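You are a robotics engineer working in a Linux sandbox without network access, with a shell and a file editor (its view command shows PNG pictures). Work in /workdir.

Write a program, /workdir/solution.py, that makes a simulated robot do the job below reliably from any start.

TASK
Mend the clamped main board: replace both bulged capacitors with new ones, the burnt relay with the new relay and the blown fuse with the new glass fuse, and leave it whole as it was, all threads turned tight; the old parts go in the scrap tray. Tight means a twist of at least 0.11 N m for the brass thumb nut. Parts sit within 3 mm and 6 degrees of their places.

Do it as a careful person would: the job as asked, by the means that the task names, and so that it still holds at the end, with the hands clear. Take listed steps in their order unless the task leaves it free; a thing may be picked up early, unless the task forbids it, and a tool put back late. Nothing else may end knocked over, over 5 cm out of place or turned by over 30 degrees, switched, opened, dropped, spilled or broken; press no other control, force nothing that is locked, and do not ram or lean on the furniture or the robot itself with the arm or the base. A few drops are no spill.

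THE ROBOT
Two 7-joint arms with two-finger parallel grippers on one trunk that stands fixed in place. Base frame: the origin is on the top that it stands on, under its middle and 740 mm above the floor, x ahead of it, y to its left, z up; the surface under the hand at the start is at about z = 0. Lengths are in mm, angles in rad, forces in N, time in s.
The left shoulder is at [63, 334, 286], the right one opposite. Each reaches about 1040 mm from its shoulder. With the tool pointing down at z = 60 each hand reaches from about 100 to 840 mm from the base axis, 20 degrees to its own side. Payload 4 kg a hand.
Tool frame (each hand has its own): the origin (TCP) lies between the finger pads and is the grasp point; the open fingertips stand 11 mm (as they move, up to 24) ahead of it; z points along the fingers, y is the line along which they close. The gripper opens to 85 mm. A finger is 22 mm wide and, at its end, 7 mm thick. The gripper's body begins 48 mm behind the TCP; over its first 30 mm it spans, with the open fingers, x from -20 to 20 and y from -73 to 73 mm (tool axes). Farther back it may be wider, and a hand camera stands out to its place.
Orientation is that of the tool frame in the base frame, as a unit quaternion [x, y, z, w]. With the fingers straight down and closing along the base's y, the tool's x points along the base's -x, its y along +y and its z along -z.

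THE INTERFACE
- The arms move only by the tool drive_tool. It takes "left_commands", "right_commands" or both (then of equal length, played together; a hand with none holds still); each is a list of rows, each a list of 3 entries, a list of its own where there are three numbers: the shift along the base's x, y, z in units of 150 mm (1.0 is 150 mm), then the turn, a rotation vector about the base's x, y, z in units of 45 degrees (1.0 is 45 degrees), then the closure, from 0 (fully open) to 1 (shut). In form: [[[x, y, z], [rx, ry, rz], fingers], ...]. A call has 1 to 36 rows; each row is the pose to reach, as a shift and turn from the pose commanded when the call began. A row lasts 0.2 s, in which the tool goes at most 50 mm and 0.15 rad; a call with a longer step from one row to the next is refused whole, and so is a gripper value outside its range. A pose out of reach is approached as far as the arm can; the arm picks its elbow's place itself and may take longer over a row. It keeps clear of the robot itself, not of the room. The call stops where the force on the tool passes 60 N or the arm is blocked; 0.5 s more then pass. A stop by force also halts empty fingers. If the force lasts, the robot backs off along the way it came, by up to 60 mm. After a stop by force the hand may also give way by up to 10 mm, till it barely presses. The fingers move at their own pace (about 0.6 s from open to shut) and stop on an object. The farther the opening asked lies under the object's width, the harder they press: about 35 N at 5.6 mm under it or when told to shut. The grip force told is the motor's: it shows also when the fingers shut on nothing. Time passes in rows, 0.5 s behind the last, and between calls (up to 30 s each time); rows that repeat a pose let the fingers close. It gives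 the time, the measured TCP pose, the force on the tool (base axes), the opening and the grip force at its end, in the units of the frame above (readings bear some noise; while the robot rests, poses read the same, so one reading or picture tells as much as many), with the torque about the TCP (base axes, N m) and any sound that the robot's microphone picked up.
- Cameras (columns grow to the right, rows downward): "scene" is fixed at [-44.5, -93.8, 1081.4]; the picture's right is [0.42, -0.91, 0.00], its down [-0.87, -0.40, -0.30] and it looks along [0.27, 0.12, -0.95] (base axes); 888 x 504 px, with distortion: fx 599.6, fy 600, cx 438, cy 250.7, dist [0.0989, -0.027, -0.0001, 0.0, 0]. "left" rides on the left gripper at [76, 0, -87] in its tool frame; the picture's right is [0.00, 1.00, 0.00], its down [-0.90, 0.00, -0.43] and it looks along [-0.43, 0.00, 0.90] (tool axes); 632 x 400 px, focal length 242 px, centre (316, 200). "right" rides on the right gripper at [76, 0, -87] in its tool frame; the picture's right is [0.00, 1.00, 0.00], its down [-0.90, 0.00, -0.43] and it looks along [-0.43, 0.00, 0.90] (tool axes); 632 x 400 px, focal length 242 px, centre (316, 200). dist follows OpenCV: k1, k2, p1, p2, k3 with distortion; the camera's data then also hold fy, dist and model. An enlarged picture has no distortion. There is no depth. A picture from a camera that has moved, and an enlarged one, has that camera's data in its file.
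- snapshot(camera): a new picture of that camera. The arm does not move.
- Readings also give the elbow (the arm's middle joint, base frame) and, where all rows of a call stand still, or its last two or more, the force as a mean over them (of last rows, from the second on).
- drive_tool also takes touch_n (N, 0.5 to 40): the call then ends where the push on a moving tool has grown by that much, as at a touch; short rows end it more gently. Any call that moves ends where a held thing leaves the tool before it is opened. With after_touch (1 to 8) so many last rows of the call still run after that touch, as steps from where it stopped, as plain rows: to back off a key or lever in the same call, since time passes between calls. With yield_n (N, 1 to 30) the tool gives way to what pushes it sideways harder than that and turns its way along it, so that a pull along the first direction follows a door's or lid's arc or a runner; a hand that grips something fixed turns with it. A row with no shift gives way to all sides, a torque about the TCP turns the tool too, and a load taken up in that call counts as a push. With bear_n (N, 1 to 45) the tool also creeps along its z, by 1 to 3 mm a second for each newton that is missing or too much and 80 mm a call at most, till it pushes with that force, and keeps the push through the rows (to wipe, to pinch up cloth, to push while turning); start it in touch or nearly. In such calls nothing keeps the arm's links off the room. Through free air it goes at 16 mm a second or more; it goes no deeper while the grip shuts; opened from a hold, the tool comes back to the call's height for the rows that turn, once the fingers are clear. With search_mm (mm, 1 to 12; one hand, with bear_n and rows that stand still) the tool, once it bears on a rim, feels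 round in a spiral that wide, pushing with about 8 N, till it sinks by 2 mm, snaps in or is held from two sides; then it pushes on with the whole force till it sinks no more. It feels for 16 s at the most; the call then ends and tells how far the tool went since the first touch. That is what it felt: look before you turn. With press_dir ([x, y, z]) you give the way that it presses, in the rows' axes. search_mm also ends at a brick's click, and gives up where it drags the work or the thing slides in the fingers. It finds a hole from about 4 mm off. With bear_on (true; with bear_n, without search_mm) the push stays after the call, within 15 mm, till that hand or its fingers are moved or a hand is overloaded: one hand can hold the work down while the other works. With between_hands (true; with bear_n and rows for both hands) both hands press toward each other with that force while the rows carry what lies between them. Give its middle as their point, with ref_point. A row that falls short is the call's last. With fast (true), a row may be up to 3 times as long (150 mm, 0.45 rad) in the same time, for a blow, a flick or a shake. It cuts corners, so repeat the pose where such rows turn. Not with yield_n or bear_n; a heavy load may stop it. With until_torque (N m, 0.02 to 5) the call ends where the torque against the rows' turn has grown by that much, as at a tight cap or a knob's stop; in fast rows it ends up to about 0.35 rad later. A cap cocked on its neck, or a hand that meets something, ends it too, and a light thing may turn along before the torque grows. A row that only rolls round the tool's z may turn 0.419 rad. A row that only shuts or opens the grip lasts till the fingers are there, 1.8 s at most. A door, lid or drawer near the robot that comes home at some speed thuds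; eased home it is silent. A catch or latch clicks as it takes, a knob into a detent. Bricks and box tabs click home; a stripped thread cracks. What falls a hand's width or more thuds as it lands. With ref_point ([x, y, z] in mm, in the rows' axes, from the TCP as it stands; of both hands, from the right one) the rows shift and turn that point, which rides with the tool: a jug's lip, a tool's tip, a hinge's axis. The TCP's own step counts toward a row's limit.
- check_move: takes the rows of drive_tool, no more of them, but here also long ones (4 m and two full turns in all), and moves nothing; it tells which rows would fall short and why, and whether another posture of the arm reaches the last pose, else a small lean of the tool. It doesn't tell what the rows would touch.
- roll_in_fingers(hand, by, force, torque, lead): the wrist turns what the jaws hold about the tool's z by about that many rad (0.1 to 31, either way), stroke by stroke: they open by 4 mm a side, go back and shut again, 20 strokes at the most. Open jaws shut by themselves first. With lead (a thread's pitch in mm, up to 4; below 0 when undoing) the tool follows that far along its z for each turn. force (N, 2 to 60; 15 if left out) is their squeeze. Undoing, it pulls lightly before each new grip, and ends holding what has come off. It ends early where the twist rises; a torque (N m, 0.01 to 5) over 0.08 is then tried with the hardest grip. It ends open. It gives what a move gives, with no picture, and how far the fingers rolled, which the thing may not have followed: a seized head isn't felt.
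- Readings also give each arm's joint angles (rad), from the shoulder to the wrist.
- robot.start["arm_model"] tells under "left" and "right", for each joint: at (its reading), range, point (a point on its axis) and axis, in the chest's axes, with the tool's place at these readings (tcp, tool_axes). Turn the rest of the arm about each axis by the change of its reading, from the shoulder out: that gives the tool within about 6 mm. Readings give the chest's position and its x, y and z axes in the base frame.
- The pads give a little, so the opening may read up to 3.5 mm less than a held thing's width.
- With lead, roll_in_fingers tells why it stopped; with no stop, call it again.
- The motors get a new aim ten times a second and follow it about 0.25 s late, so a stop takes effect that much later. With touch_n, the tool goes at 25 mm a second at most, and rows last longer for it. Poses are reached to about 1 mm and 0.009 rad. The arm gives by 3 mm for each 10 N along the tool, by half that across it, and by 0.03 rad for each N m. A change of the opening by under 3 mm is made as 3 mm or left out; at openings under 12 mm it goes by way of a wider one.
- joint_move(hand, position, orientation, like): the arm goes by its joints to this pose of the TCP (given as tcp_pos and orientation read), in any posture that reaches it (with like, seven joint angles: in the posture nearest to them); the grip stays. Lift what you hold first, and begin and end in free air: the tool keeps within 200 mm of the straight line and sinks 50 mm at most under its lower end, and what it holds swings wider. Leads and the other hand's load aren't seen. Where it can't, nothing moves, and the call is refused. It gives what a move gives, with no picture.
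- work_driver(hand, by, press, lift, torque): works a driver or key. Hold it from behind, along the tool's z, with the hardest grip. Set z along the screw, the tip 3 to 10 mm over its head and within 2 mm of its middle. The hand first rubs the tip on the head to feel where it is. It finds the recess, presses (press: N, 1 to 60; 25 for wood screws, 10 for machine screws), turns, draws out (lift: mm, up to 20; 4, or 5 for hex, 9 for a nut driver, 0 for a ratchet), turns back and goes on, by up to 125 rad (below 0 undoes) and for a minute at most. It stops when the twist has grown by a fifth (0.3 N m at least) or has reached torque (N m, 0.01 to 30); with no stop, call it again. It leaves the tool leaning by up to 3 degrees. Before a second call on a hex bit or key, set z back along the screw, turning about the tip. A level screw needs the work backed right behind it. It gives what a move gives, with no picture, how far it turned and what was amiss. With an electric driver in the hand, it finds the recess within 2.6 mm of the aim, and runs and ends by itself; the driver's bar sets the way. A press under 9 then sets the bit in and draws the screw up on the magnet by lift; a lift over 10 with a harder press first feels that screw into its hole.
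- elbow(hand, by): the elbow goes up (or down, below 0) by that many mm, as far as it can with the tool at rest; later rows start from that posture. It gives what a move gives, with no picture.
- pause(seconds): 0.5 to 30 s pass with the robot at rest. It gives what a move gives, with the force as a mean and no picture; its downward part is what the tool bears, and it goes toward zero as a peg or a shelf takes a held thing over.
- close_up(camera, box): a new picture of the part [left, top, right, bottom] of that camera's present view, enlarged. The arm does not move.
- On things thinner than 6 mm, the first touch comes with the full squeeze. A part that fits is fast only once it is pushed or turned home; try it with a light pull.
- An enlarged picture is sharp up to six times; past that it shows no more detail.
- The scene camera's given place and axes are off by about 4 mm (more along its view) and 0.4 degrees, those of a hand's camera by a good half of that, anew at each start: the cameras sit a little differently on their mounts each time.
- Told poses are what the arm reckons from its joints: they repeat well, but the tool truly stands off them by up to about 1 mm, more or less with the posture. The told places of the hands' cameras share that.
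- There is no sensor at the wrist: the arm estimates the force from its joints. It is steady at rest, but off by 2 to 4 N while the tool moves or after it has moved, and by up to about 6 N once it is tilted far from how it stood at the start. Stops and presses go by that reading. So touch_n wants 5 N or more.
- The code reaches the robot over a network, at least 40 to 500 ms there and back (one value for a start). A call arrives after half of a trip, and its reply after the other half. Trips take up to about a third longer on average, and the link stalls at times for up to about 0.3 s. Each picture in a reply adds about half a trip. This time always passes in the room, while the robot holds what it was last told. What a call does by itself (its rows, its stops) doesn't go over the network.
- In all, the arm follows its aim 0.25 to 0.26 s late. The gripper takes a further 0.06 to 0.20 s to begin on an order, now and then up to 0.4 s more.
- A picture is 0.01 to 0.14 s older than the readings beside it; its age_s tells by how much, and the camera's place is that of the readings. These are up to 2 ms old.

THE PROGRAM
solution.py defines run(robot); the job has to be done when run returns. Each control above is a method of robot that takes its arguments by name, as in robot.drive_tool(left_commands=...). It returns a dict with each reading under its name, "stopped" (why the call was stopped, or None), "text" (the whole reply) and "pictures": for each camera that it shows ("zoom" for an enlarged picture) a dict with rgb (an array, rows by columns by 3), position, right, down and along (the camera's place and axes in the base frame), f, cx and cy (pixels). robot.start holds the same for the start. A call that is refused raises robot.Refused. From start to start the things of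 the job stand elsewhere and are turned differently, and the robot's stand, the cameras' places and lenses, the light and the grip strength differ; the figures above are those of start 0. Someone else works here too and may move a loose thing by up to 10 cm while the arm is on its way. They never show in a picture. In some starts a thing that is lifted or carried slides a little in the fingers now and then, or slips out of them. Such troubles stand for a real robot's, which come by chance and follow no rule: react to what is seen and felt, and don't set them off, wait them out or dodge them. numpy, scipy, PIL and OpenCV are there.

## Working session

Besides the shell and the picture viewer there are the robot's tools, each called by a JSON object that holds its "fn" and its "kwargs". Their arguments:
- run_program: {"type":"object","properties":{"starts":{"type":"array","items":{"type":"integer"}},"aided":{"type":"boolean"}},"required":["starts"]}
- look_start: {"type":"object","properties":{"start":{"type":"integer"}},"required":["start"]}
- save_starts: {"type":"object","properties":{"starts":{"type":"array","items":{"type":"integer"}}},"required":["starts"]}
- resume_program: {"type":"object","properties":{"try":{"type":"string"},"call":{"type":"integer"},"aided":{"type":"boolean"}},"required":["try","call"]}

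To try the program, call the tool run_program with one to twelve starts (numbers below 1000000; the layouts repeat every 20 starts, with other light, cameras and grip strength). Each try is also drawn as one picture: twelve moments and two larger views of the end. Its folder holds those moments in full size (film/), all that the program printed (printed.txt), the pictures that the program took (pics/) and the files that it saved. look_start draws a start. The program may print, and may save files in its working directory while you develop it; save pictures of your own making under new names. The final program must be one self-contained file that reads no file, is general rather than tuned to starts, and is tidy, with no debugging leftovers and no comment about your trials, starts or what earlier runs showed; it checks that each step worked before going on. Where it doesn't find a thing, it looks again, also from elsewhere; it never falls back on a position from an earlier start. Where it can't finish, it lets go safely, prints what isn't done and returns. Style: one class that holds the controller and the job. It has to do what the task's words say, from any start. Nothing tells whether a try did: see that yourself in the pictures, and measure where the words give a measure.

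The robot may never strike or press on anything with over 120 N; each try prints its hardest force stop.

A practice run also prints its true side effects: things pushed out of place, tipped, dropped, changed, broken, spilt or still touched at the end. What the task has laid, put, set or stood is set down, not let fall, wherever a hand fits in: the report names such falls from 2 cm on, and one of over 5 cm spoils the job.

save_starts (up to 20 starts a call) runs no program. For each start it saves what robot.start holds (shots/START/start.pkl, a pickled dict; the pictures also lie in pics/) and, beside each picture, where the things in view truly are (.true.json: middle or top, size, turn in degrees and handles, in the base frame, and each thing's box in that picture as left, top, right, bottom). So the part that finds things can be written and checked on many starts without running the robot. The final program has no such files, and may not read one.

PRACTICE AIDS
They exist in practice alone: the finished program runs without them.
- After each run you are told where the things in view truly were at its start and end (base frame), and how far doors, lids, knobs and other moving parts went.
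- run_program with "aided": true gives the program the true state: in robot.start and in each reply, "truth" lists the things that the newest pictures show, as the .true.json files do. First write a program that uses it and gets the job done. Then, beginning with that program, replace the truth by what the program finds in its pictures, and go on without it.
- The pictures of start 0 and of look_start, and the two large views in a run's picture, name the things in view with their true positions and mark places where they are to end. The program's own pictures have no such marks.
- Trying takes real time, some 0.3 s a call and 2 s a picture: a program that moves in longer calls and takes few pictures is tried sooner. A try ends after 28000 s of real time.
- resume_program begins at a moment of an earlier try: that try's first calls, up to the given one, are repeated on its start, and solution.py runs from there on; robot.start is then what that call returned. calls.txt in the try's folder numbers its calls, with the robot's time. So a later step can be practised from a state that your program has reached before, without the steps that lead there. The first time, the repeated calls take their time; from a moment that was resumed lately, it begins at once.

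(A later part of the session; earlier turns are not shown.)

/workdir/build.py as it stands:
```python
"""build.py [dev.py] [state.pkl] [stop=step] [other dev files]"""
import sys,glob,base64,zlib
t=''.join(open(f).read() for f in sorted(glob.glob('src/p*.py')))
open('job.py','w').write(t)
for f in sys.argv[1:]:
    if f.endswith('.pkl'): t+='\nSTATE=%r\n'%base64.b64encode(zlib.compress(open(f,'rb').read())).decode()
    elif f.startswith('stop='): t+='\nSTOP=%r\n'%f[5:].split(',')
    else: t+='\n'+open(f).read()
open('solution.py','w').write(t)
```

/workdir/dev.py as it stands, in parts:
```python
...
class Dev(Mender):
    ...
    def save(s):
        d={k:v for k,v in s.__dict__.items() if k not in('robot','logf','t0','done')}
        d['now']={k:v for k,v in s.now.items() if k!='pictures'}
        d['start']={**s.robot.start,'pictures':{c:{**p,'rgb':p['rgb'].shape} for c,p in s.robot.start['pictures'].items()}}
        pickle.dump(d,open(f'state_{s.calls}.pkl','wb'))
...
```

```bash
cd /workdir && cat src/p3_handling.py
```

```text
    # ---------------------------------------------------------------- grips

    @staticmethod
    def top_grips(name, frame, headings=(90, -90), depth=None):
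        """Grips (cost, pose) from a standing part's top, with the fingertips so deep below it."""
        half_x, _, _, height = BODIES[kind_of(name)]
        above = height - (depth or TOP_GRIP[kind_of(name)]) + fingertip(2 * half_x)
        return [(0.0, frame @ shift(z=above) @ turn("z", heading) @ DOWN) for heading in headings]

    def foot_grips(self, name, frame):
        """Grips that leave a part's top free for the other hand, with the camera toward the pins."""
        kind, axis = kind_of(name), frame[:3, 2]
        _, _, radius, height = BODIES[kind]
        if axis[2] < -0.9:
            return self.top_grips(name, frame @ shift(z=height) @ turn("x", 180), depth=FOOT_GRIP[kind])
        across = unit(np.cross(UP, axis))
        if not radius:
            across = max(np.vstack([frame[:3, :2].T, -frame[:3, :2].T]), key=lambda side: side @ across)
        if abs(axis[2]) > 0.5 or abs(across[2]) > 0.5:
            return []
        base = pose(carry(frame, (0, 0, FOOT_GRIP[kind] - 11)), np.c_[-axis, across, np.cross(across, axis)])
        leans = [(0, 0), (15, 0)] + [(30, 0), *product((0, 15), (14, -14))] * bool(radius)
        return [self.leaning_grip(name, frame, base, -pitch, roll) for pitch, roll in leans]

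    def loose_grips(self, name, frame, skew=0):
        """All firm grips on a loose part that close square to its length, or so many degrees off that."""
        half_x, half_y, radius, height = BODIES[kind_of(name)]
        standing = abs(frame[2, 2]) > 0.7
        length = unit(frame[:3, 0 if standing else 2] * (1, 1, 0))
        core = carry(frame, list(product(*(np.linspace(radius - half, half - radius, 5) for half in (half_x, half_y)),
                                         np.linspace(0, height, 9))))
        sides = product(range(0, 360, 30), (0, 8)) if standing and radius else product((90, -90), SLIDES)
        askew = 3 * np.abs(np.sin(np.radians([skew, 2 * skew]))).sum()
        grips = []
        for heading, slide in sides:
            across = turn("z", heading + skew)[:3, :3] @ length
            ahead, middle = np.cross(UP, across), middle_of(name, frame)
            middle += slide * ahead + (extent(name, frame, across).mean() - middle @ across) * across
            for pitch, roll in product((0, 20, -20, 40, -40, 55, -55), (0, 10, -10)):
                cost, tool = self.leaning_grip(name, frame, pose(middle, np.c_[ahead, across, -UP]), pitch, roll)
                x, _, z = carry(inverse(tool), core).T
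                covered = np.mean((np.abs(x) < 11) & (z < fingertip(width_of(name, frame, across)) - 2))
                if covered > 0.2:
                    grips.append((cost + askew + abs(slide) / 8 + 0.3 / covered, tool))
        return grips

    @staticmethod
    def leaning_grip(name, frame, base, pitch, roll):
        """A grip (cost, pose) that leans away from the base pose and goes as deep as the part's support allows."""
        width, depth = width_of(name, frame, base[:3, 1]), width_of(name, frame, base[:3, 2]) / 2
        reach = depth - min(2.2, depth / 3) - np.abs(np.sin(np.radians([roll, pitch]))) @ (width / 2 + 13, 11)
        tool = base @ turn("x", roll) @ shift(z=min(reach, 9)) @ turn("y", pitch) @ shift(z=-fingertip(width))
        return abs(pitch) / 20 + abs(roll) / 7, tool

    def fuse_grips(self, name, frame):
        """Slanted grips, so that only a corner of each finger dips between the clips; the camera is on top."""
        centre, grips = middle_of(name, frame), []
        dip = 3.5 if name in self.fitted else 2.2
        for side, pitch, roll in product((1, -1), (45, 38), (0, 7, -7, 14, -14)):
            along = side * frame[:3, 2]
            across = unit(np.cross(-UP, along))
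            base = pose(centre, np.c_[along, across, np.cross(along, across)]) @ turn("x", roll)
            slope = np.tan(np.radians(pitch))
            tool = base @ shift(x=3.7 * (slope - 1 / slope), z=dip) @ turn("y", pitch) @ shift(x=11, z=-fingertip(6))
            grips.append(((45 - pitch + abs(roll)) / 7, tool))
        return grips

    def nut_grips(self, name, frame, skew):
        """Grips on a fallen nut, the better the more nearly they come from its top."""
        return [(cost + np.degrees(np.arccos(np.clip(-tool[:3, 2] @ frame[:3, 2], -1, 1))) / 8, tool)
                for cost, tool in self.loose_grips(name, frame, skew)]

    def styles_for(self, name, frame):
        """The styles of grip that suit a thing as it stands or lies. A style lists grips for a name and a pose."""
        kind, upright = kind_of(name), bool(frame[2, 2] > 0.9)
        if kind == "nut":
            loose = [partial(self.nut_grips, skew=skew) for skew in (0, 20, -20, 90)]
            return [partial(self.top_grips, headings=range(0, 360, 30))] * upright + loose
        skews = () if name in self.fitted or kind == "cover" else (0, 15, -15, 90, 75, 105)
        usual = [self.fuse_grips] if kind == "fuse" else [self.top_grips] * upright
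        return usual + [partial(self.loose_grips, skew=skew) for skew in skews]

    # ---------------------------------------------------------------- taking

    def resting_postures(self, hand, others=None):
        """The postures, up and outward, in which an arm has room to wait."""
        if np.abs(self.joints(hand)[1:6] - RESTING).max() < 0.1:
            return [self.joints(hand)]
        shape = np.vstack([self.hand_shape(self.opening(hand)), self.load_shape(hand)])
        joints = np.array([[-outward, *RESTING, np.clip(self.joints(hand)[6], -2, 2)]
                           for outward in (0.45, 0.25, 0.1, -0.05, -0.2)])
        gaps, tools = self.arm_gaps(hand, joints, shape, others)
        return joints[np.minimum(gaps, self.gaps(self.placed(shape, tools), others=others).min(axis=1)) > 4]

    def waiting_body(self, hand):
        """Balls over an arm as it will stand while the other works."""
        return self.body(hand, next(iter(self.resting_postures(hand)), None))

    def rest(self, hand):
        if not any(self.travel(hand, joints) for joints in self.resting_postures(hand, self.body(OTHER[hand]))):
            raise RuntimeError(f"the {hand} arm has no free way up")

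    def work_with(self, hand):
        self.rest(OTHER[hand])

    def holder(self, name):
        return next((hand for hand in OTHER if self.held[hand] and self.held[hand][0] == name), None)

    @staticmethod
    def from_above(grips):
        return [(cost, [raised(tool, HOVER), tool]) for cost, tool in grips]

    def ways_in(self, name, grips):
        """Options to come to grips from above, or, on a loose part, also along slanting fingers."""
        return self.from_above(grips) + [(cost + 1, [tool @ shift(z=-HOVER), tool]) for cost, tool in grips
                                         if tool[2, 2] > -0.97 and name not in self.fitted]

    def may_brush(self, name):
        """The obstacles that are no obstacles to fingers round this thing."""
        return [name, *{"fuse": ["clips", "spare clips"], "nut": ["studs"]}.get(kind_of(name), []) * (name in self.fitted)]

    def effort(self, hand, options, width, skip):
        """The cost of the best option, once the other hand is out of the way; infinite if none is in reach."""
        found = self.postures(hand, options, width, skip, self.waiting_body(OTHER[hand]), batches=4)
        return next((cost for _, _, cost in found), np.inf)

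    def best_grip(self, name, frame, hands, styles):
        """The hand, style and opening that serve best to take a thing in this pose, or None; earlier hands go first."""
        least, best = np.inf, None
        for style in styles:
            grips = style(name, frame)
            for margin, hand in product((9, 6) if kind_of(name) == "fuse" else (12, 6), hands):
                extra = 1.5 * (margin == 6) + 2.5 * hands.index(hand)
                worthy = [(cost + extra, tool) for cost, tool in grips if cost + extra < least - 2]
                if worthy:
                    opening = np.ptp(extent(name, frame, unit(worthy[0][1][:3, 1] * (1, 1, 0)))) + margin
                    cost = self.effort(hand, self.ways_in(name, worthy), opening, self.may_brush(name))
                    if cost < least:
                        least, best = cost, (hand, style, opening)
        return best

    def pick_up(self, name, hands, styles=None):
        """Takes a thing with one of the hands; returns that hand, or None if no grip is in reach."""
        if name in self.astray:
            self.search(name)
        frame = self.things[name]
        best = self.best_grip(name, frame, hands, styles or self.styles_for(name, frame))
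        if best:
            try:
                self.take(name, *best)
            except NoWay:
                return self.pick_up(name, [hand for hand in hands if hand != best[0]], styles)
        return best and best[0]

    def get_hold_of(self, name, hands=(RIGHT, LEFT)):
        """Gets a thing into one of the hands and returns that hand. The other may first have to lay it within reach."""
        helpers = [hand for hand in OTHER if hand not in hands]
        for _ in range(3):
            hand = self.holder(name) or self.pick_up(name, hands) or self.pick_up(name, helpers)
            if hand in hands:
                return hand
            if not hand:
                break
            self.lay_in_the_open(hand, hands)
        self.astray |= {name} - self.fitted
        raise RuntimeError(f"no hand can get at the {name}")

    def reach_for(self, name, hand, style, opening):
        """Brings the open fingers round a thing, looking again on the way; returns the way back."""
        skip = self.may_brush(name)
        self.work_with(hand)
        self.set_fingers(hand, opening)
        for _ in range(3):
            planned = self.approach(hand, self.ways_in(name, style(name, self.things[name])), skip=skip)
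            self.glance(hand, name)
            options = [(cost + self.apart(poses[1], planned[1]) / 4, poses)
                       for cost, poses in self.ways_in(name, style(name, self.things[name]))
                       if max(map(self.apart, poses, planned)) < 8]
            for index in self.rank(hand, options, None, skip, None, -0.5)[0][:1]:
                hover, tool = options[index][1]
                back = hover[:3, 3] - tool[:3, 3]
                self.glide(hand, hover)
                self.glide(hand, shift(*back * 0.45) @ tool)
                self.drive(hand, tool, pace=5, touch_n=12)
                if not self.now["stopped"]:
                    return back
                self.drive(hand, hover, pace=10)
        self.astray |= {name} - self.fitted
        raise RuntimeError(f"the {hand} hand could not get round the {name}")

    @staticmethod
    def pinched(name, grip):
        """A part's pose in the tool's frame, once the fingers have squared and centred it."""
        grip = squared(name, grip, ACROSS)
        return shift(y=-extent(name, grip, ACROSS).mean()) @ grip

    def close_on(self, hand, name, frame):
        """Shuts the fingers and takes the part on, if they stop at its width."""
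        before, grip = self.opening(hand), self.pinched(name, inverse(self.tool(hand)) @ frame)
        self.set_fingers(hand, 0)
        if not width_of(name, grip, ACROSS) - 4.5 < self.opening(hand) < np.ptp(extent(name, grip, ACROSS)) + 2:
            closed_to = self.opening(hand)
            self.set_fingers(hand, before)
            self.astray |= {name} - self.fitted - {self.held[OTHER[hand]] and self.held[OTHER[hand]][0]}
            raise RuntimeError(f"the {hand} hand closed to {closed_to} mm on the {name}")
        self.things.pop(name, None)
        self.held[hand], self.grip_width[hand] = (name, grip), self.opening(hand)

    def take(self, name, hand, style, opening):
        """Picks a thing up, or pulls it out, and measures how it sits in the fingers."""
        back = self.reach_for(name, hand, style, opening)
        self.close_on(hand, name, self.things[name])
        self.fitted.discard(name)
        self.move_by(hand, *COVER_LIFT * unit(back), pace=3.5)
        if name != "cover":
            self.glide(hand, shift(*back - COVER_LIFT * unit(back)) @ self.aim[hand])
            self.measure_hold(hand)

    # ---------------------------------------------------------------- putting

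    def put(self, hand, places):
        """Sets the held thing down at the best of the places (cost, pose) and draws the hand back."""
        name, grip = self.held[hand]
        opening = self.grip_width[hand] + 12
        options = self.from_above([(cost, frame @ inverse(grip)) for cost, frame in places])
        self.work_with(hand)
        planned = self.approach(hand, options, opening)[1]
        self.measure_hold(hand)
        slid = lowest(name, planned @ grip) - lowest(name, planned @ self.held[hand][1])
        tool = shift(z=max(slid, -0.5)) @ planned
        self.glide(hand, raised(tool, 16))
        self.drive(hand, tool, pace=4, touch_n=8)
        self.release(hand, opening)

    def release(self, hand, opening, seat=None):
        name = self.let_go(hand)
        if seat is not None:
            self.things[name] = seat
        self.set_fingers(hand, opening)
        self.glide(hand, raised(self.tool(hand), HOVER))

    def clear_places(self, name, resting, near, headings):
        """Places (cost, pose) on the open bench for a thing that rests as in the given pose, the best first."""
        centre = middle_of(name, resting)
        level = shift(-centre[0], -centre[1], 0.6 - lowest(name, resting)) @ resting
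        spots = carry(self.board, [(x, y, 0) for x in range(-160, 400, 30) for y in range(-570, 330, 30)])
        ways = list(product(spots[(spots[:, 0] > 130) & (spots[:, 0] < 600)], headings))
        frames = np.array([shift(*spot) @ turn("z", heading) @ level for spot, heading in ways])
        balls = self.placed(self.part_shape(name), frames)
        columns = np.vstack([self.body(hand)[:2] for hand in OTHER])
        room = self.gaps(balls + [0, 0, 0, 20], ["bench", name], columns).min(axis=1)
        costs = np.array([norm(spot[:2] - near[:2]) / 150 + abs(heading) / 180 for spot, heading in ways])
        costs += np.maximum(0, 35 - room) / 20
        for other, frame in self.things.items():
            if other != name and frame[2, 3] < 30:
                costs += np.maximum(0, 110 - norm(balls[:, :, :2] - frame[:2, 3]).min(axis=1)) / 25
        return [(costs[i], frames[i]) for i in np.argsort(costs) if room[i] > 3]

    def leeway(self, hand, tool):
        """How far a hand that holds something may sink from this pose before its fingertips come near the bench."""
        return carry(tool, [(x, 0, fingertip(self.grip_width[hand])) for x in (-11, 11)])[:, 2].min() - 2.2

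    def put_aside(self, hand, resting):
        """Sets the held thing on a clear spot of the bench, any way round, resting as in the given pose."""
        name, grip = self.held[hand]
        places = self.clear_places(name, resting, self.tool(hand)[:3, 3], (0, 45, -45, 90, -90, 180))[:200]
        self.put(hand, [(cost, shift(z=max(0, -self.leeway(hand, frame @ inverse(grip)))) @ frame)
                        for cost, frame in places])

    def layings(self, hand, spots, fault):
        """Places (cost, pose) for the held part on the spots (cost, point), at each slant of the hand; the best first."""
        name, grip = self.held[hand]
        places = []
        for heading, slant, roll in product(range(0, 360, 45), range(0, 61, 10), (0, 180)):
            tool = turn("z", heading) @ turn("y", slant) @ turn("z", roll) @ DOWN
            floor = min(lowest(name, tool @ grip) - 0.8, self.leeway(hand, tool))
            frame = shift(*-middle_of(name, tool @ grip)[:2], -floor) @ tool @ grip
            flaw = fault(frame)
            places += [(cost + flaw, shift(*spot) @ frame) for cost, spot in spots]
        return sorted(places, key=lambda place: place[0])

    def clear_spots(self, hand):
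        """Spots (cost, point) on the open bench for the small part that a hand holds."""
        places = self.clear_places(self.held[hand][0], np.eye(4), self.tool(hand)[:3, 3], [0])
        return [(cost, frame[:3, 3] * (1, 1, 0)) for cost, frame in places[:60]]

    def lay_on(self, hand, spots):
        """Lays the held part as flat as may be on one of the spots (cost, point)."""
        name = self.held[hand][0]
        self.put(hand, self.layings(hand, spots, lambda frame: middle_of(name, frame)[2] / 4))

    def scrap(self, name):
        """Pulls a worn part out and lays it in the tray."""
        if name in self.astray:
            self.search(name)
            if self.in_tray(middle_of(name, self.things[name])):
                return
        hand = self.get_hold_of(name, (LEFT, RIGHT))
        try:
            self.lay_on(hand, self.tray_spots(hand))
        except NoWay:
            self.lay_in_the_open(hand, [OTHER[hand]])
            raise

    # ---------------------------------------------------------------- turning a part upright

    def fetch(self, name, seat):
        """Gets a new part, held by its top, into a hand that can bring it to its seat; returns that hand."""
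        def serves(hand, tool):
            options = self.from_above([(0.0, tool)])
            return self.effort(hand, options, 2 * BODIES[kind_of(name)][0] + 10, ["board", name]) < np.inf

        headings = {hand: [heading for heading in (90, -90) if serves(hand, self.top_grips(name, seat, [heading])[0][1])]
                    for hand in OTHER}
        givers = [hand for hand in (RIGHT, LEFT) if headings[OTHER[hand]]]
        for _ in range(5):
            hand = self.holder(name)
            if hand and self.held[hand][1][2, 2] < -0.95 and serves(hand, seat @ inverse(self.held[hand][1])):
                return hand
            if hand:
                self.lay_in_the_open(hand, givers, [self.foot_grips])
            giver = self.pick_up(name, givers, [self.foot_grips])
            if giver:
                self.hand_over(giver, headings[OTHER[giver]])
            else:
                self.get_hold_of(name)
        raise RuntimeError(f"no hand gets the {name} by its top")

    def lay_in_the_open(self, hand, takers, styles=None):
        """Lays the held part flat where one of the takers can grip it in one of the styles."""
        name, grip = self.held[hand]
        places = self.layings(hand, self.clear_spots(hand), lambda frame: middle_of(name, frame)[2] / 2 + 8 * abs(frame[2, 2]))
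        options = self.from_above([(cost, frame @ inverse(grip)) for cost, frame in places[:1500]])
        good = []
        for index in self.rank(hand, options, self.grip_width[hand] + 12, (), self.waiting_body(OTHER[hand]), 2)[0][:150]:
            flat = squared(name, places[index][1], UP)
            flat = shift(z=-lowest(name, flat)) @ flat
            grips = [min((styles or self.styles_for(name, flat))[0](name, flat), key=lambda each: each[0], default=None)]
            if grips[0] and any(self.effort(taker, self.from_above(grips), 40, [name]) < 7 for taker in takers):
                good.append(places[index])
            if len(good) == 12:
                break
        self.put(hand, good)
        self.astray.add(name)

    def hand_over(self, giver, headings):
        """One hand holds a part out by its foot, and the other takes it by its top."""
        name, taker = self.held[giver][0], OTHER[giver]
        kind = kind_of(name)
        opening = 2 * BODIES[kind][0] + 12
        self.set_fingers(taker, opening)
        self.meet(giver, opening, headings)
        self.measure_hold(giver)
        frame = self.tool(giver) @ self.held[giver][1]
        for _ in range(2):
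            frame = self.sight_in_hand(taker, frame, name)
            tool = min((tool for _, tool in self.top_grips(name, frame)),
                       key=lambda tool: self.apart(tool, self.tool(taker)))
            self.glide(taker, tool @ shift(z=-TOP_GRIP[kind] - 12))
        self.drive(taker, tool, pace=4, touch_n=12)
        if self.now["stopped"]:
            raise RuntimeError(f"the {taker} hand could not get round the {name}")
        self.close_on(taker, name, frame)
        self.held[giver] = None
        self.set_fingers(giver, opening)
        self.glide(giver, self.tool(giver) @ shift(z=-HOVER))
        self.measure_hold(taker)

    def meet(self, giver, opening, headings):
        """Brings both hands to a place where one can take the other's part; low down if possible."""
        (name, grip), taker = self.held[giver], OTHER[giver]
        slant, here = np.degrees(np.arccos(grip[2, 2])), self.tool(giver)[:3, 3]
        spots = [(cost, *frame[:2, 3], z) for cost, frame in self.clear_places(name, np.eye(4), here, [0])[:80]
                 for z in (75, 110, 150, 200)]
        spots += [(3.0, *carry(self.board, (x, y, z))) for x, y, z in product((0, 60), (-200, -100, 0), (170, 230))] * 3
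        givings, takings = [], []
        for _ in range(2000):
            cost, x, y, z = spots[self.random.integers(len(spots))]
            lean = self.random.uniform(-20, 20) - (180 - slant) / 2
            tool = turn("z", self.random.uniform(0, 360)) @ turn("x", self.random.normal(0, 12)) @ turn("y", lean) @ DOWN
            tool = shift(*((x, y, z) - middle_of(name, tool @ grip))) @ tool
            top = self.top_grips(name, tool @ grip, [self.random.choice(headings)])[0][1]
            givings.append((cost + z / 40 + self.random.exponential(1), [tool, tool @ shift(z=-HOVER)]))
            takings.append((0.0, [top @ shift(z=-HOVER), top]))
        usable = self.rank(taker, takings, opening, (), self.body(giver)[:5], 3)[0]
        tried = set()
        for index, giving, _ in self.postures(giver, [givings[i] for i in usable], opening, slack=10, batches=30):
            if index in tried:
                continue
            tried.add(index)
            body = self.body(giver, giving)
            for _, taking, _ in self.postures(taker, [takings[usable[index]]], opening, (), body[body[:, 3] > 12], 3):
                if self.travel(giver, giving) and self.travel(taker, taking):
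                    return
                break
        raise RuntimeError(f"the hands find no place to pass the {name}")
```

```bash
cd /workdir && cat src/p4_job.py
```

```text
    # ---------------------------------------------------------------- getting to know the bench

    def furnish(self, cover):
        """Lays the fixtures and the board's own parts out round the seated cover's frame."""
        self.board = board = shift(*cover[:2, 3]) @ turn("z", heading_of(cover))
        for name, boxes in FIXTURES.items():
            self.solids[name] = [solid(board, *box[:4], -20, box[4]) for box in boxes]
        self.solids["board"].append(solid(board, *PLATE))
        self.solids["lamp"] = [solid(board, *LAMP)]
        self.solids["studs"] = [solid(board @ shift(y=y), -5, 5, -5, 5, 0, STUD_TOP, 5) for y in STUDS]
        self.seats = {"cover": board @ shift(z=COVER_TOP - BODIES["cover"][3]),
                      "burnt relay": board @ shift(0, RELAY_SOCKET, BOARD_TOP),
                      "blown fuse": board @ shift(*FUSE_SEAT) @ turn("x", 90) @ shift(z=-BODIES["fuse"][3] / 2)}
        for nut, y in zip(NUTS, STUDS):
            self.seats[nut] = board @ shift(0, y, COVER_TOP)
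        for side, y in zip(("left", "middle", "right"), CAPACITOR_SOCKETS):
            self.seats[side + " capacitor"] = board @ shift(0, y, BOARD_TOP)
        self.things.update(self.seats)
        self.fitted.update(self.seats)

    def find_board(self):
        """Finds the board and the leaflet without going near them; returns the views that showed them."""
        views = [self.view_of(camera, picture) for camera, picture in self.robot.start["pictures"].items()]
        for _ in range(4):
            for guess in self.board_guesses(views)[:4]:
                guess = guess @ shift(z=COVER_TOP - BODIES["cover"][3])
                for camera in (RIGHT, "scene", LEFT):
                    cover = self.cover_in(self.enlarge(camera, corners_of("cover", guess, 15)), guess, 50)
                    if cover is not None:
                        self.furnish(guess if self.apart(cover, guess) > 25 else cover)
                        self.place_leaflet(views)
                        return views
            for hand in OTHER:
                self.glide(hand, shift(-60, 0, 25) @ self.aim[hand])
            views = [self.look(camera) for camera in (RIGHT, "scene", LEFT)]
        raise RuntimeError("the board is nowhere to be seen")

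    def study_cover(self, hand):
        """Calibrates a hand's camera on the cover's dots; returns the cover's frame and some wide views."""
        self.work_with(hand)
        cover, sightings, views = self.seats["cover"], [], []
        for heading in (0, 90, -90, 180, 45, -45):
            headings = heading + heading_of(cover) + np.array([0, 20, -20])
            if len(sightings) < 3 and self.view_from(hand, carry(cover, (0, 0, 48)), 200, headings, (14, 24, 4)):
                view = self.enlarge(hand, corners_of("cover", cover), 1.05)
                dots = self.read_dots(view, cover)
                if dots and len(dots[0]) > 110:
                    sightings.append((view, dots))
                    cover = self.calibrate(hand, sightings, cover)
                    views.append(self.look(hand))
        if len(sightings) < 2:
            raise RuntimeError(f"the {hand} camera gets no good sight of the cover")
        return cover, views

    def find_spare_fuse(self):
        """The new fuse is clipped on that end of the foam which shows less of the foam's colour."""
        self.search("foam")
        ends = [self.things["foam"] @ turn("z", heading) @ shift(*SPARE_FUSE) for heading in (0, 180)]
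        views = [self.look(RIGHT), self.look("scene")]
        pink = [np.max([sample(self.coloured(view["tones"], "foam"),
                               self.project(view, carry(end, lattice([-2, 0, 2], np.arange(-15, 16)))))
                        for view in views], axis=0).mean() for end in ends]
        end = ends[np.argmin(pink)]
        self.things["new fuse"] = end @ turn("x", 90) @ shift(z=-BODIES["fuse"][3] / 2)
        self.fitted.add("new fuse")
        self.solids["spare clips"] = [solid(end, -7, 7, y, y + 8, -11, 4) for y in (-18, 10)]

    def set_up(self):
        views, boards = self.find_board(), {}
        for hand in (LEFT, RIGHT):
            cover, seen = self.study_cover(hand)
            views += seen
            self.furnish(cover)
            boards[hand] = self.board
        self.bias = {hand: board @ inverse(self.board) for hand, board in boards.items()}
        self.place_leaflet(views)
        self.first_views = views
        self.search("tray")
        self.find_spare_fuse()
        for name in REPLACEMENTS.values():
            if name not in self.things:
                self.search(name)

    # ---------------------------------------------------------------- the nuts

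    def over_stud(self, name, tool, sense):
        """Brings the right hand over a nut's grip, in a posture that allows long strokes; returns grip and stroke."""
        skip = [name, "studs", "cover"]
        for stroke in (5.2, 4.2, 3.0, 1.8):
            options = []
            for heading in range(0, 360, 40):
                first = tool @ turn("z", heading)
                turns = [first @ turn("z", -sense * np.degrees(stroke) * share) for share in (0.25, 0.5, 0.75, 1)]
                options.append((0.0, [shift(z=30) @ first, first, *turns]))
            if any(self.postures(RIGHT, options, 30, skip)):
                return self.approach(RIGHT, options, 30, skip)[1], stroke
        raise RuntimeError(f"the right hand has no room to turn the {name}")

    def spin(self, angle, follow=True, **options):
        """Turns the right hand anticlockwise, seen from above, and lets it follow the thread."""
        rise = THREAD_PITCH * angle / (2 * np.pi) * follow
        self.play(RIGHT, rise * UP, angle * UP, int(np.ceil(abs(angle) / 0.23)), **options)

    def comes_away(self):
        """Pulls lightly at what the right hand holds, and goes back if that stays fast."""
        aim, height = self.aim[RIGHT], self.height(RIGHT)
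        self.drive(RIGHT, shift(z=height + 4.5 - aim[2, 3]) @ aim, pace=3, dwell=1)
        if self.height(RIGHT) - height > 3:
            return True
        self.drive(RIGHT, shift(z=max(0, height - aim[2, 3] - 1.5)) @ aim)
        return False

    def get_round_nut(self, name, sense):
        """Brings the open right fingers round a nut on its stud; returns the stroke that they can make."""
        self.work_with(RIGHT)
        self.set_fingers(RIGHT, 30)
        tool, stroke = self.over_stud(name, self.top_grips(name, self.things[name])[0][1], sense)
        self.drive(RIGHT, tool, pace=5, touch_n=12)
        return stroke

    def unscrew(self, name):
        stroke, start = self.get_round_nut(name, 1), self.things[name]
        for turned in np.arange(stroke, 75, stroke):
            self.close_on(RIGHT, name, shift(z=(turned - stroke) * THREAD_PITCH / (2 * np.pi)) @ start)
            self.spin(stroke)
            if turned > THREAD_LENGTH and self.comes_away():
                self.fitted.remove(name)
                return self.move_by(RIGHT, z=8)
            self.let_go(RIGHT)
            self.set_fingers(RIGHT, 28)
            self.spin(-stroke, follow=False)
        raise RuntimeError(f"the {name} does not come off")

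    def hold_upright(self, name):
        """Gets a loose nut into the right hand, top up; one that lies otherwise is stood up on the bench first."""
        for _ in range(5):
            hand = self.get_hold_of(name, [RIGHT])
            if self.held[hand][1][2, 2] < -0.98:
                return
            self.put(hand, self.layings(hand, self.clear_spots(hand)[:25],
                                        lambda frame: np.degrees(np.arccos(np.clip(frame[2, 2], -1, 1))) / 5))
            self.astray.add(name)
        raise RuntimeError(f"the {name} will not stand upright")

    def take_nut_off(self, name):
        if name in self.fitted:
            self.unscrew(name)
        self.hold_upright(name)
        self.put_aside(RIGHT, self.seats[name])

    def start_thread(self, name):
        """Sets the held nut on its stud and turns it till the thread holds it; returns the stroke."""
        on_top = shift(z=STUD_TOP - COVER_TOP) @ self.seats[name]
        for offset in OFFSETS[:7]:
            tool, stroke = self.over_stud(name, self.top_grips(name, on_top)[0][1], -1)
            self.measure_hold(RIGHT)
            nut = tool @ self.held[RIGHT][1]
            tool = shift(*on_top[:3, 3] + offset) @ pose(axes=squared(name, nut, UP)[:3, :3]) @ inverse(nut) @ tool
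            self.glide(RIGHT, shift(z=2) @ tool)
            self.move_by(RIGHT, z=-5.5, pace=1, dwell=1)
            self.spin(-stroke, pivot=self.tool(RIGHT)[:3, :3] @ self.held[RIGHT][1][:3, 3])
            if not self.comes_away():
                return stroke
            self.move_by(RIGHT, z=15)
        raise RuntimeError(f"the {name} does not take the thread")

    def put_nut_on(self, name):
        if name not in self.fitted:
            self.hold_upright(name)
            self.wound[name] = self.start_thread(name)
            self.fitted.add(name)
            self.let_go(RIGHT)
            self.set_fingers(RIGHT, 28)
            self.move_by(RIGHT, z=30)
        rest_of_thread = max(0, 1.5 * THREAD_LENGTH - self.wound[name]) * THREAD_PITCH / (2 * np.pi)
        self.things[name] = shift(z=rest_of_thread) @ self.seats[name]
        self.get_round_nut(name, -1)
        for _ in range(4):
            reply = self.call("roll_in_fingers", hand=RIGHT, by=31, force=30, torque=TIGHT, lead=THREAD_PITCH)
            self.wound[name] += reply.get("fingers rolled", 0)
            if reply["stopped"]:
                break
        self.aim[RIGHT], self.closure[RIGHT] = self.tool(RIGHT), 1 - 30 / 85
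        self.glide(RIGHT, shift(z=HOVER) @ self.aim[RIGHT])
        if "torque asked for" not in (reply["stopped"] or "") or self.wound[name] < THREAD_LENGTH:
            raise RuntimeError(f"the {name} is not tight on the cover")
        self.things[name] = self.seats[name]

    # ---------------------------------------------------------------- the cover

    def slide_way(self, grip):
        """Options for the right hand to slide the held cover in over the studs from either end."""
        seated = self.seats["cover"] @ inverse(grip)
        over = shift(z=COVER_LIFT) @ seated
        return [(cost, [shift(*side * COVER_SLIDE * self.board[:3, 1]) @ over, over, seated])
                for cost, side in ((0.0, -1), (3.0, 1))]

    def lift_cover(self):
        """Takes the cover and raises it: just over the studs if it sits on them, else well clear of the board."""
        seated = "cover" in self.fitted
        self.get_hold_of("cover", [RIGHT])
        if not seated and lowest("cover", self.tool(RIGHT) @ self.held[RIGHT][1]) > 25:
            self.glide(RIGHT, shift(z=HOVER) @ self.aim[RIGHT])
        self.measure_hold(RIGHT)
        return seated

    def slide_cover(self, tool):
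        self.drive(RIGHT, tool, pace=8, touch_n=12)
        if self.now["stopped"]:
            raise RuntimeError("the cover catches on something")

    def take_cover_off(self):
        if self.lift_cover():
            outside, over, _ = self.slide_way(self.held[RIGHT][1])[0][1]
            self.glide(RIGHT, over)
            self.slide_cover(outside)
        self.put_aside(RIGHT, self.seats["cover"])

    def put_cover_on(self):
        hand = RIGHT
        self.lift_cover()
        grip = self.held[hand][1]
        outside, over, _ = self.approach(hand, self.slide_way(grip), self.opening(hand) + 12, ["board", "studs"])
        self.measure_hold(hand)
        slid = grip @ inverse(self.held[hand][1])
        self.glide(hand, outside @ slid)
        self.slide_cover(over @ slid)
        for offset in OFFSETS:
            self.measure_hold(hand)
            tool = shift(*offset) @ self.seats["cover"] @ inverse(self.held[hand][1])
            self.glide(hand, shift(z=9) @ tool)
            self.move_by(hand, z=-10.5, pace=1.5, dwell=1, touch_n=12)
            if self.height(hand) < tool[2, 3] + 1.5:
                self.fitted.add("cover")
                return self.release(hand, self.opening(hand) + 14, self.seats["cover"])
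            self.glide(hand, shift(z=COVER_LIFT) @ tool)
        raise RuntimeError("the cover does not go over the studs")

    # ---------------------------------------------------------------- the parts

    def press_home(self, hand, tool, wiggle):
        """Pushes the held part down to where the tool has this pose; tells whether it snapped in.

        While the push is still light, the hand wiggles along the line on which it closes, so that pins find their holes.
        """
        def aim_past_touch(depth, **options):
            self.move_by(hand, z=self.height(hand) - depth - self.aim[hand][2, 3], **options)

        widths = np.interp(np.arange(30), (0, 15, 24, 27), (wiggle, wiggle, wiggle / 2, 0))
        sway = np.outer(widths * np.sin(np.arange(1, 31) * np.pi / 5), unit(tool[:3, 1] * (1, 1, 0)))
        self.glide(hand, shift(z=10) @ tool)
        self.move_by(hand, z=-7.5, pace=1, dwell=1)
        aim_past_touch(-0.5)
        self.play(hand, -3.5 * UP, np.zeros(3), 28, 2, sway=sway)
        snapped = self.heard("snap")
        for push in (5.5, 7.0, 8.5, 8.5, 8.5):
            height = self.height(hand)
            aim_past_touch(push, pace=0.7, dwell=2)
            snapped |= self.heard("snap")
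            if push > 6 and snapped or push > 8 and self.height(hand) > height - 0.7:
                break
        aim_past_touch(0)
        return snapped

    def plug_in(self, name, socket):
        """Plugs a new capacitor or relay into an empty socket."""
        hand, kind = self.fetch(name, self.seats[socket]), kind_of(name)
        seat, opening = self.bias[hand] @ self.seats[socket], self.grip_width[hand] + 10
        self.work_with(hand)
        for aside in (0, 0, 0.8, -0.8, 0, 1.4, -1.4):
            options = self.from_above([(0.0, seat @ inverse(self.held[hand][1]))])
            planned = self.approach(hand, options, opening, ["board"])[1]
            self.measure_hold(hand)
            tool = self.find_holes(hand, kind, seat) @ shift(y=aside) @ inverse(self.held[hand][1])
            if self.apart(tool, planned) > 20:
                raise RuntimeError(f"the {name} sits otherwise in the fingers than it did")
            self.glide(hand, shift(z=HOVER) @ tool)
            if self.press_home(hand, tool, 2.2):
                self.fitted.add(name)
                return self.release(hand, opening, self.seats[socket])
            self.glide(hand, shift(z=HOVER) @ tool)
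        self.set_down(hand)
        self.astray.add(name)
        raise RuntimeError(f"the {name} does not go into its socket")

    def fetch_fuse(self, name, socket):
        """Gets the new fuse, held at a slant, into a hand that can bring it to the clips; returns that hand."""
        options = self.from_above(self.fuse_grips(name, self.seats[socket]))
        hands = [hand for hand in (LEFT, RIGHT) if self.effort(hand, options, 15, ["clips"]) < np.inf] or [LEFT, RIGHT]
        for _ in range(3):
            hand = self.holder(name) or self.pick_up(name, hands, [self.fuse_grips]) or self.get_hold_of(name)
            if hand in hands and 0.5 < abs(self.held[hand][1][2, 2]) < 0.85:
                return hand
            self.lay_in_the_open(hand, hands, [self.fuse_grips])
        raise RuntimeError(f"no hand gets the {name} at a slant")

    def clip_in(self, name, socket):
        """Presses the new fuse into the empty clips."""
        hand = self.fetch_fuse(name, socket)
        seat = self.bias[hand] @ self.seats[socket]
        middle = shift(z=BODIES["fuse"][3] / 2)
        for offset in OFFSETS:
            grip = self.held[hand][1] @ middle
            tools = [(abs(roll - 90) / 7, seat @ middle @ turn("y", flip) @ turn("z", roll) @ inverse(grip))
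                     for flip in (0, 180) for roll in range(0, 360, 5)]
            tools = [(np.degrees(np.arcsin(abs(tool[2, 1]))) / 7, tool) for _, tool in tools if tool[2, 2] < -0.5]
            planned = self.approach(hand, self.from_above(tools), 15, ["clips"], slack=-1.5)[1]
            self.measure_hold(hand)
            tool = shift(*offset) @ planned @ grip @ inverse(self.held[hand][1] @ middle)
            self.glide(hand, shift(z=HOVER) @ tool)
            if self.press_home(hand, tool, 0):
                self.fitted.add(name)
                return self.release(hand, 15, self.seats[socket])
            self.glide(hand, shift(z=HOVER) @ tool)
        raise RuntimeError(f"the {name} does not go into its clips")

    def fit(self, name, socket):
        """Puts a new part in an old one's place. A capacitor that then shows the wrong side is pulled and turned."""
        kind = kind_of(name)
        if name not in self.things or self.apart(self.things[name], self.seats[socket]) > 0:
            (self.clip_in if kind == "fuse" else self.plug_in)(name, socket)
        if kind == "capacitor" and not self.shows_stripe(name):
            self.things[name] = self.seats[socket] @ turn("z", 180)
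            self.get_hold_of(name)
            raise RuntimeError(f"the {name} was in the wrong way round")

    # ---------------------------------------------------------------- the job

    def back_off(self):
        """After a trouble: frees the fingers of what is fast, and draws the hands up."""
        for hand in OTHER:
            self.aim[hand] = self.tool(hand)
            if self.held[hand] and self.held[hand][0] in self.fitted:
                self.let_go(hand)
            if not self.held[hand] and self.closure[hand] == 1:
                self.set_fingers(hand, self.grip_width[hand] + 10)
            if self.height(hand) < 130:
                self.move_by(hand, z=HOVER, pace=10)

    def set_down(self, hand):
        """Lays what a hand holds on the open bench or, if there is no way there, on what is under it."""
        if self.held[hand]:
            name = self.held[hand][0]
            try:
                if name in (*NUTS, "cover"):
                    self.put_aside(hand, self.seats[name])
                else:
                    self.lay_on(hand, self.clear_spots(hand))
            except NoWay:
                self.move_by(hand, z=-self.height(hand), pace=10, touch_n=8)
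                self.release(hand, self.grip_width[hand] + 12)

    def attempt(self, step, *arguments):
        """Does a step of the job and tells whether it could. After a trouble it goes on from how things then are."""
        for tried in range(6):
            try:
                if tried:
                    self.back_off()
                step(*arguments)
                return True
            except (RuntimeError, ValueError, self.robot.Refused) as error:
                print(f"Trouble: {error}.")
        return False

    def steps(self):
        """The job's steps in their order: what each does, its method and that method's arguments."""
        yield "find the board, the tray and the new parts", self.set_up
        for nut in NUTS:
            yield f"take the {nut} off", self.take_nut_off, nut
        yield "take the cover off", self.take_cover_off
        yield "find the bulged capacitors", self.find_bulged
        for old, new in REPLACEMENTS.items():
            yield f"put the {old} in the scrap tray", self.scrap, old
            yield f"fit the {new}", self.fit, new, old
        yield "put the cover on", self.put_cover_on
        for nut in NUTS:
            yield f"screw the {nut} tight", self.put_nut_on, nut

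    def mend(self):
        to_do = list(self.steps())
        try:
            while to_do and self.attempt(*to_do[0][1:]):
                to_do.pop(0)
        finally:
            for hand, step in product(OTHER, (self.set_down, self.rest)):
                self.attempt(step, hand)
            print(f"Not done: {'; '.join(step[0] for step in to_do)}." if to_do else "The board is mended.")


def run(robot):
    Mender(robot).mend()
```

```bash
cd /workdir && export OMP_NUM_THREADS=1 && python3 build.py && (timeout 560 python3 fake.py '[2]' 0 > o1.txt 2>&1 & timeout 560 python3 fake.py '[12]' 0 > o2.txt 2>&1; wait); tail -n 12 o1.txt o2.txt; cat fake.py | head -80
```

```text
==> o1.txt <==
2 first  [-100. -242.] right Lg90 Rg0 view r [-73.  87. 126.] 67/5
2 second [ 128. -297.] left  Rg90 Lg0 view l [-103.  -48.  126.] 71/5
2 new re [ -91. -138.] burnt Lg105 Rg0 56/5

==> o2.txt <==
12 first  [-128. -148.] middl Rg120 Lg0 view l [-73. -87. 126.] 67/15
12 second [ -80. -225.] right Lg90 Rg0 view r [-73.  87. 126.] 60/5
12 new re [ -94. -316.] burnt Lg105 Rg0 63/9
"""offline kinematic stand-in for checking the planner: fake.py layouts [seed] [-v]"""
import pickle,json,sys,time,numpy as np,traceback
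from job import *
from layouts import LAYOUTS
np.set_printoptions(precision=1,suppress=True,linewidth=200)
class Fake:
    class Refused(Exception): pass
    def __init__(f,s):
        f.start=pickle.load(open(f'shots/{s}/start.pkl','rb')); f.q={h:np.array(f.start[h+'_joint angles']) for h in OTHER}; f.op={h:85. for h in OTHER}; f.t=0; f.want=0; f.n=0
    def reply(f):
        r={'stopped':None,'text':'heard: snap twist','t':f.t}; f.n+=1
        for h in OTHER:
            T=f.m.forward(h,f.q[h][None])[0][0]
            r.update({h+'_tcp_pos':T[:3,3].tolist(),h+'_orientation':Rotation.from_matrix(T[:3,:3]).as_quat().tolist(),h+'_joint angles':f.q[h].tolist(),h+'_opening':f.op[h],h+'_wrist_force':[0,0,0]})
        return r
    def roll_in_fingers(f,**k): return f.reply()
    def joint_move(f,hand,position,orientation,like):
        f.t+=0.8+np.abs(f.q[hand]-like).max()/.35; f.q[hand]=np.array(like); return f.reply()
    def drive_tool(f,left_commands=None,right_commands=None,**kw):
        h=LEFT if left_commands else RIGHT; rows=left_commands or right_commands
        T=f.m.forward(h,f.q[h][None])[0][0]
        for d,r,c in rows:
            G=pose(T[:3,3]+np.array(d)*150,Rotation.from_rotvec(np.array(r)*np.pi/4).as_matrix()@T[:3,:3])
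            q,e=f.m.converge(h,f.q[h][None],G[None],4); f.q[h]=q[0]
            if e[0]<0.03: f.m.say('!!ease',h)
        w=85*(1-c); f.op[h]=w if w>0 else (f.op[h] if f.m.held[h] else f.want); f.t+=.2*len(rows)+.7
        return f.reply()
def lying(nm,c,top,roll=-90):
    h=BODIES[kind_of(nm)][3]
    return shift(*c)@turn('z',top)@turn('y',90)@turn('z',roll)@shift(z=-h/2+3)
class Sim(Mender):
    verbose=False; out=[]
    def say(s,*a):
        s.out.append(' '.join(map(str,a)))
        if s.verbose: print('    ',*a,flush=True)
    def close_on(s,hand,name,frame):
        s.robot.want=np.ptp(extent(name,s.pinched(name,inverse(s.tool(hand))@frame),ACROSS))-1.5; super().close_on(hand,name,frame)
        s.say(hand[0].upper()+'g%.0f'%np.degrees(np.arccos(np.clip(-s.held[hand][1][2,2],-1,1))))
    def glance(s,hand,name): return True
    def measure_hold(s,hand): pass
    def search(s,name): s.astray.discard(name)
    def sight_in_hand(s,looker,frame,name): return frame
    def find_holes(s,hand,kind,seat): return seat
    def tray_spots(s,h):
        s.work_with(h)
        if not s.view_from(h,middle_of('tray',s.things['tray']),230,slants=(14,26),skip=['tray']): raise NoWay('tray')
        return [(0,carry(s.things['tray'],(x,y,4))) for x in (-42,-21,0,21,42) for y in (-27,0,27)]
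    def shows_stripe(s,name):
        F=s.things[name]
        for hand in sorted(OTHER,key=s.height):
            s.work_with(hand)
            if s.view_from(hand,middle_of(name,F),170,np.array([0,25,-25,50,-50]),(42,30),[name]): s.say('view',hand[0],(carry(s.tool(hand),s.mount[hand][:3,3])-middle_of(name,F)).round()); return True
        s.say('NOVIEW'); return True
    def comes_away(s): return True
    def press_home(s,hand,tool,*a,**k): s.glide(hand,tool); return True
    def put(s,hand,places):
        n=s.held[hand][0]; super().put(hand,places)
        if 'new' in n:
            F=s.things[n]; mid=middle_of(n,F)
            if abs(F[2,2])<.7:
                F=squared(n,F,UP); s.things[n]=shift(z=-lowest(n,F,False))@F
            s.say('put',(mid-s.board[:3,3])[:2].round())
    def setup(s,n,rng,moved=False):
        L=LAYOUTS[n]; s.furnish(shift(*L['c'])); B=s.board; half,length,lean=LEAFLET
        foot=shift(*L['leaf'][0])@turn('z',L['leaf'][1]+90)@shift(x=-96.5)
        s.solids["leaflet"] = [solid(foot @ turn("y", lean), -5, 8, -half - 3, half + 3, 0, length + 3),solid(foot, 0, 193, -half - 3, half + 3, 0, 4),solid(foot, 60, 193, -half - 3, half + 3, 0, 110)]
        s.things['tray']=B@shift(130,250); s.things['foam']=B@shift(38,-260); end=s.things['foam']@shift(*SPARE_FUSE)
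        s.things["new fuse"] = end @ turn("x", 90) @ shift(z=-16); s.fitted.add('new fuse'); s.solids["spare clips"] = [solid(end, -7, 7, y, y + 8, -11, 4) for y in (-18, 10)]
        names=iter(REPLACEMENTS.values())
        for k,c,yaw in sorted(L['parts']):
            nm=next(names); s.things[nm]=lying(nm,c,yaw+(188 if k=='relay' else 180))
def make(n,seed=0,cls=Sim):
    f=Fake(n); m=cls(f); f.m=m; m.out=[]; m.now.update(f.reply()); m.random=np.random.default_rng(seed); m.setup(n,m.random); return m
def step(m,fn,*a,tries=2):
    t0=time.time(); t=m.robot.t; m.out=[]; ok=False
    for k in range(tries):
        try: fn(*a); ok=True; break
        except RuntimeError as e:
            m.say('FAIL(%s)'%e)
            if m.verbose: traceback.print_exc(limit=-3)
```

```bash
cd /workdir && python3 - <<'E'
s=open('dev.py').read()
s=s.replace("""if k not in('robot','logf','t0','done')}""","""if k not in('robot','logf','t0','done')}; d['first_views']=[]""")
open('dev.py','w').write(s)
E
cp -r src src_old9; python3 build.py dev.py && python3 -c "import ast;ast.parse(open('solution.py').read())" && python3 -m pyflakes job.py; cat lg.py pr.py
```

```text
"""lg.py run from to [all] : compact log"""
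import sys,re,glob
f=glob.glob('runs/*'+sys.argv[1]+'*/log.txt')[-1] if not sys.argv[1].startswith('runs') else sys.argv[1]+'/log.txt'
a,b=int(sys.argv[2]),int(sys.argv[3]); pat=sys.argv[4] if len(sys.argv)>4 else None
for l in open(f):
    m=re.match(r'\[(\d+) t=(\d+) r=(\d+)\]',l)
    if m and a<=int(m[1])<=b and (pat=='all' or (re.search(pat,l) if pat else (l[m.end():m.end()+3]!='   ' and ' pic ' not in l or 'STOP' in l or 'heard' in l))):
        l=re.sub(r'\s+',' ',l[m.end():]).replace('[ ','[').replace(' ]',']').replace('capacitor','cap')
        l=re.sub(r'STOP stopped in row (\d+) \(\w+ hand\): (.{0,42}).*?(heard.*)?$',r'STOP r\1 \2 \3',l)
        print(m[1],'t'+m[2],l.strip()[:230])
"""pr.py run... : table of presses"""
import sys,re,glob,numpy as np
np.set_printoptions(precision=1,suppress=True)
V=lambda s: np.array(s.split(),float)
for R in sys.argv[1:]:
  for f in sorted(glob.glob('runs/*'+R+'*/log.txt')):
    rows=[]; cur=None; hold=holes=None
    for l in open(f):
        if a:=re.search(r'hold (.*) mid \[(.*?)\]',l): hold=(a[1],V(a[2]))
        if a:=re.search(r'holes \[(.*?)\] \[(.*?)\]',l): holes=V(a[1]); off=V(a[2])
        if a:=re.search(r'\[(\d+) .* d (\w) \d+ press_home/plug_in \[(.*?)\] F \[(.*?)\]',l):
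            if cur is None: cur=[]; rows.append((a[1],a[2],hold,holes,off,cur))
            cur.append((V(a[3]),V(a[4]),'snap' in l))
        else: cur=None
    print('==',f[5:17])
    for c,h,hold,holes,off,cur in rows:
        if len(cur)<4: continue
        ok=any(s for *_,s in cur)
        print(c,h,hold[0][:6],'mid',hold[1],'off',off[:2],'at',(cur[1][0]-holes)[:2],'z',*[f"{p[2]:.1f}{'*'*s}" for p,F,s in cur[2:-1]],'Fz',cur[-2][1][2],*(('end',(cur[-1][0]-holes)[:2]) if ok else ()))
python3.13: No module named pyflakes
```

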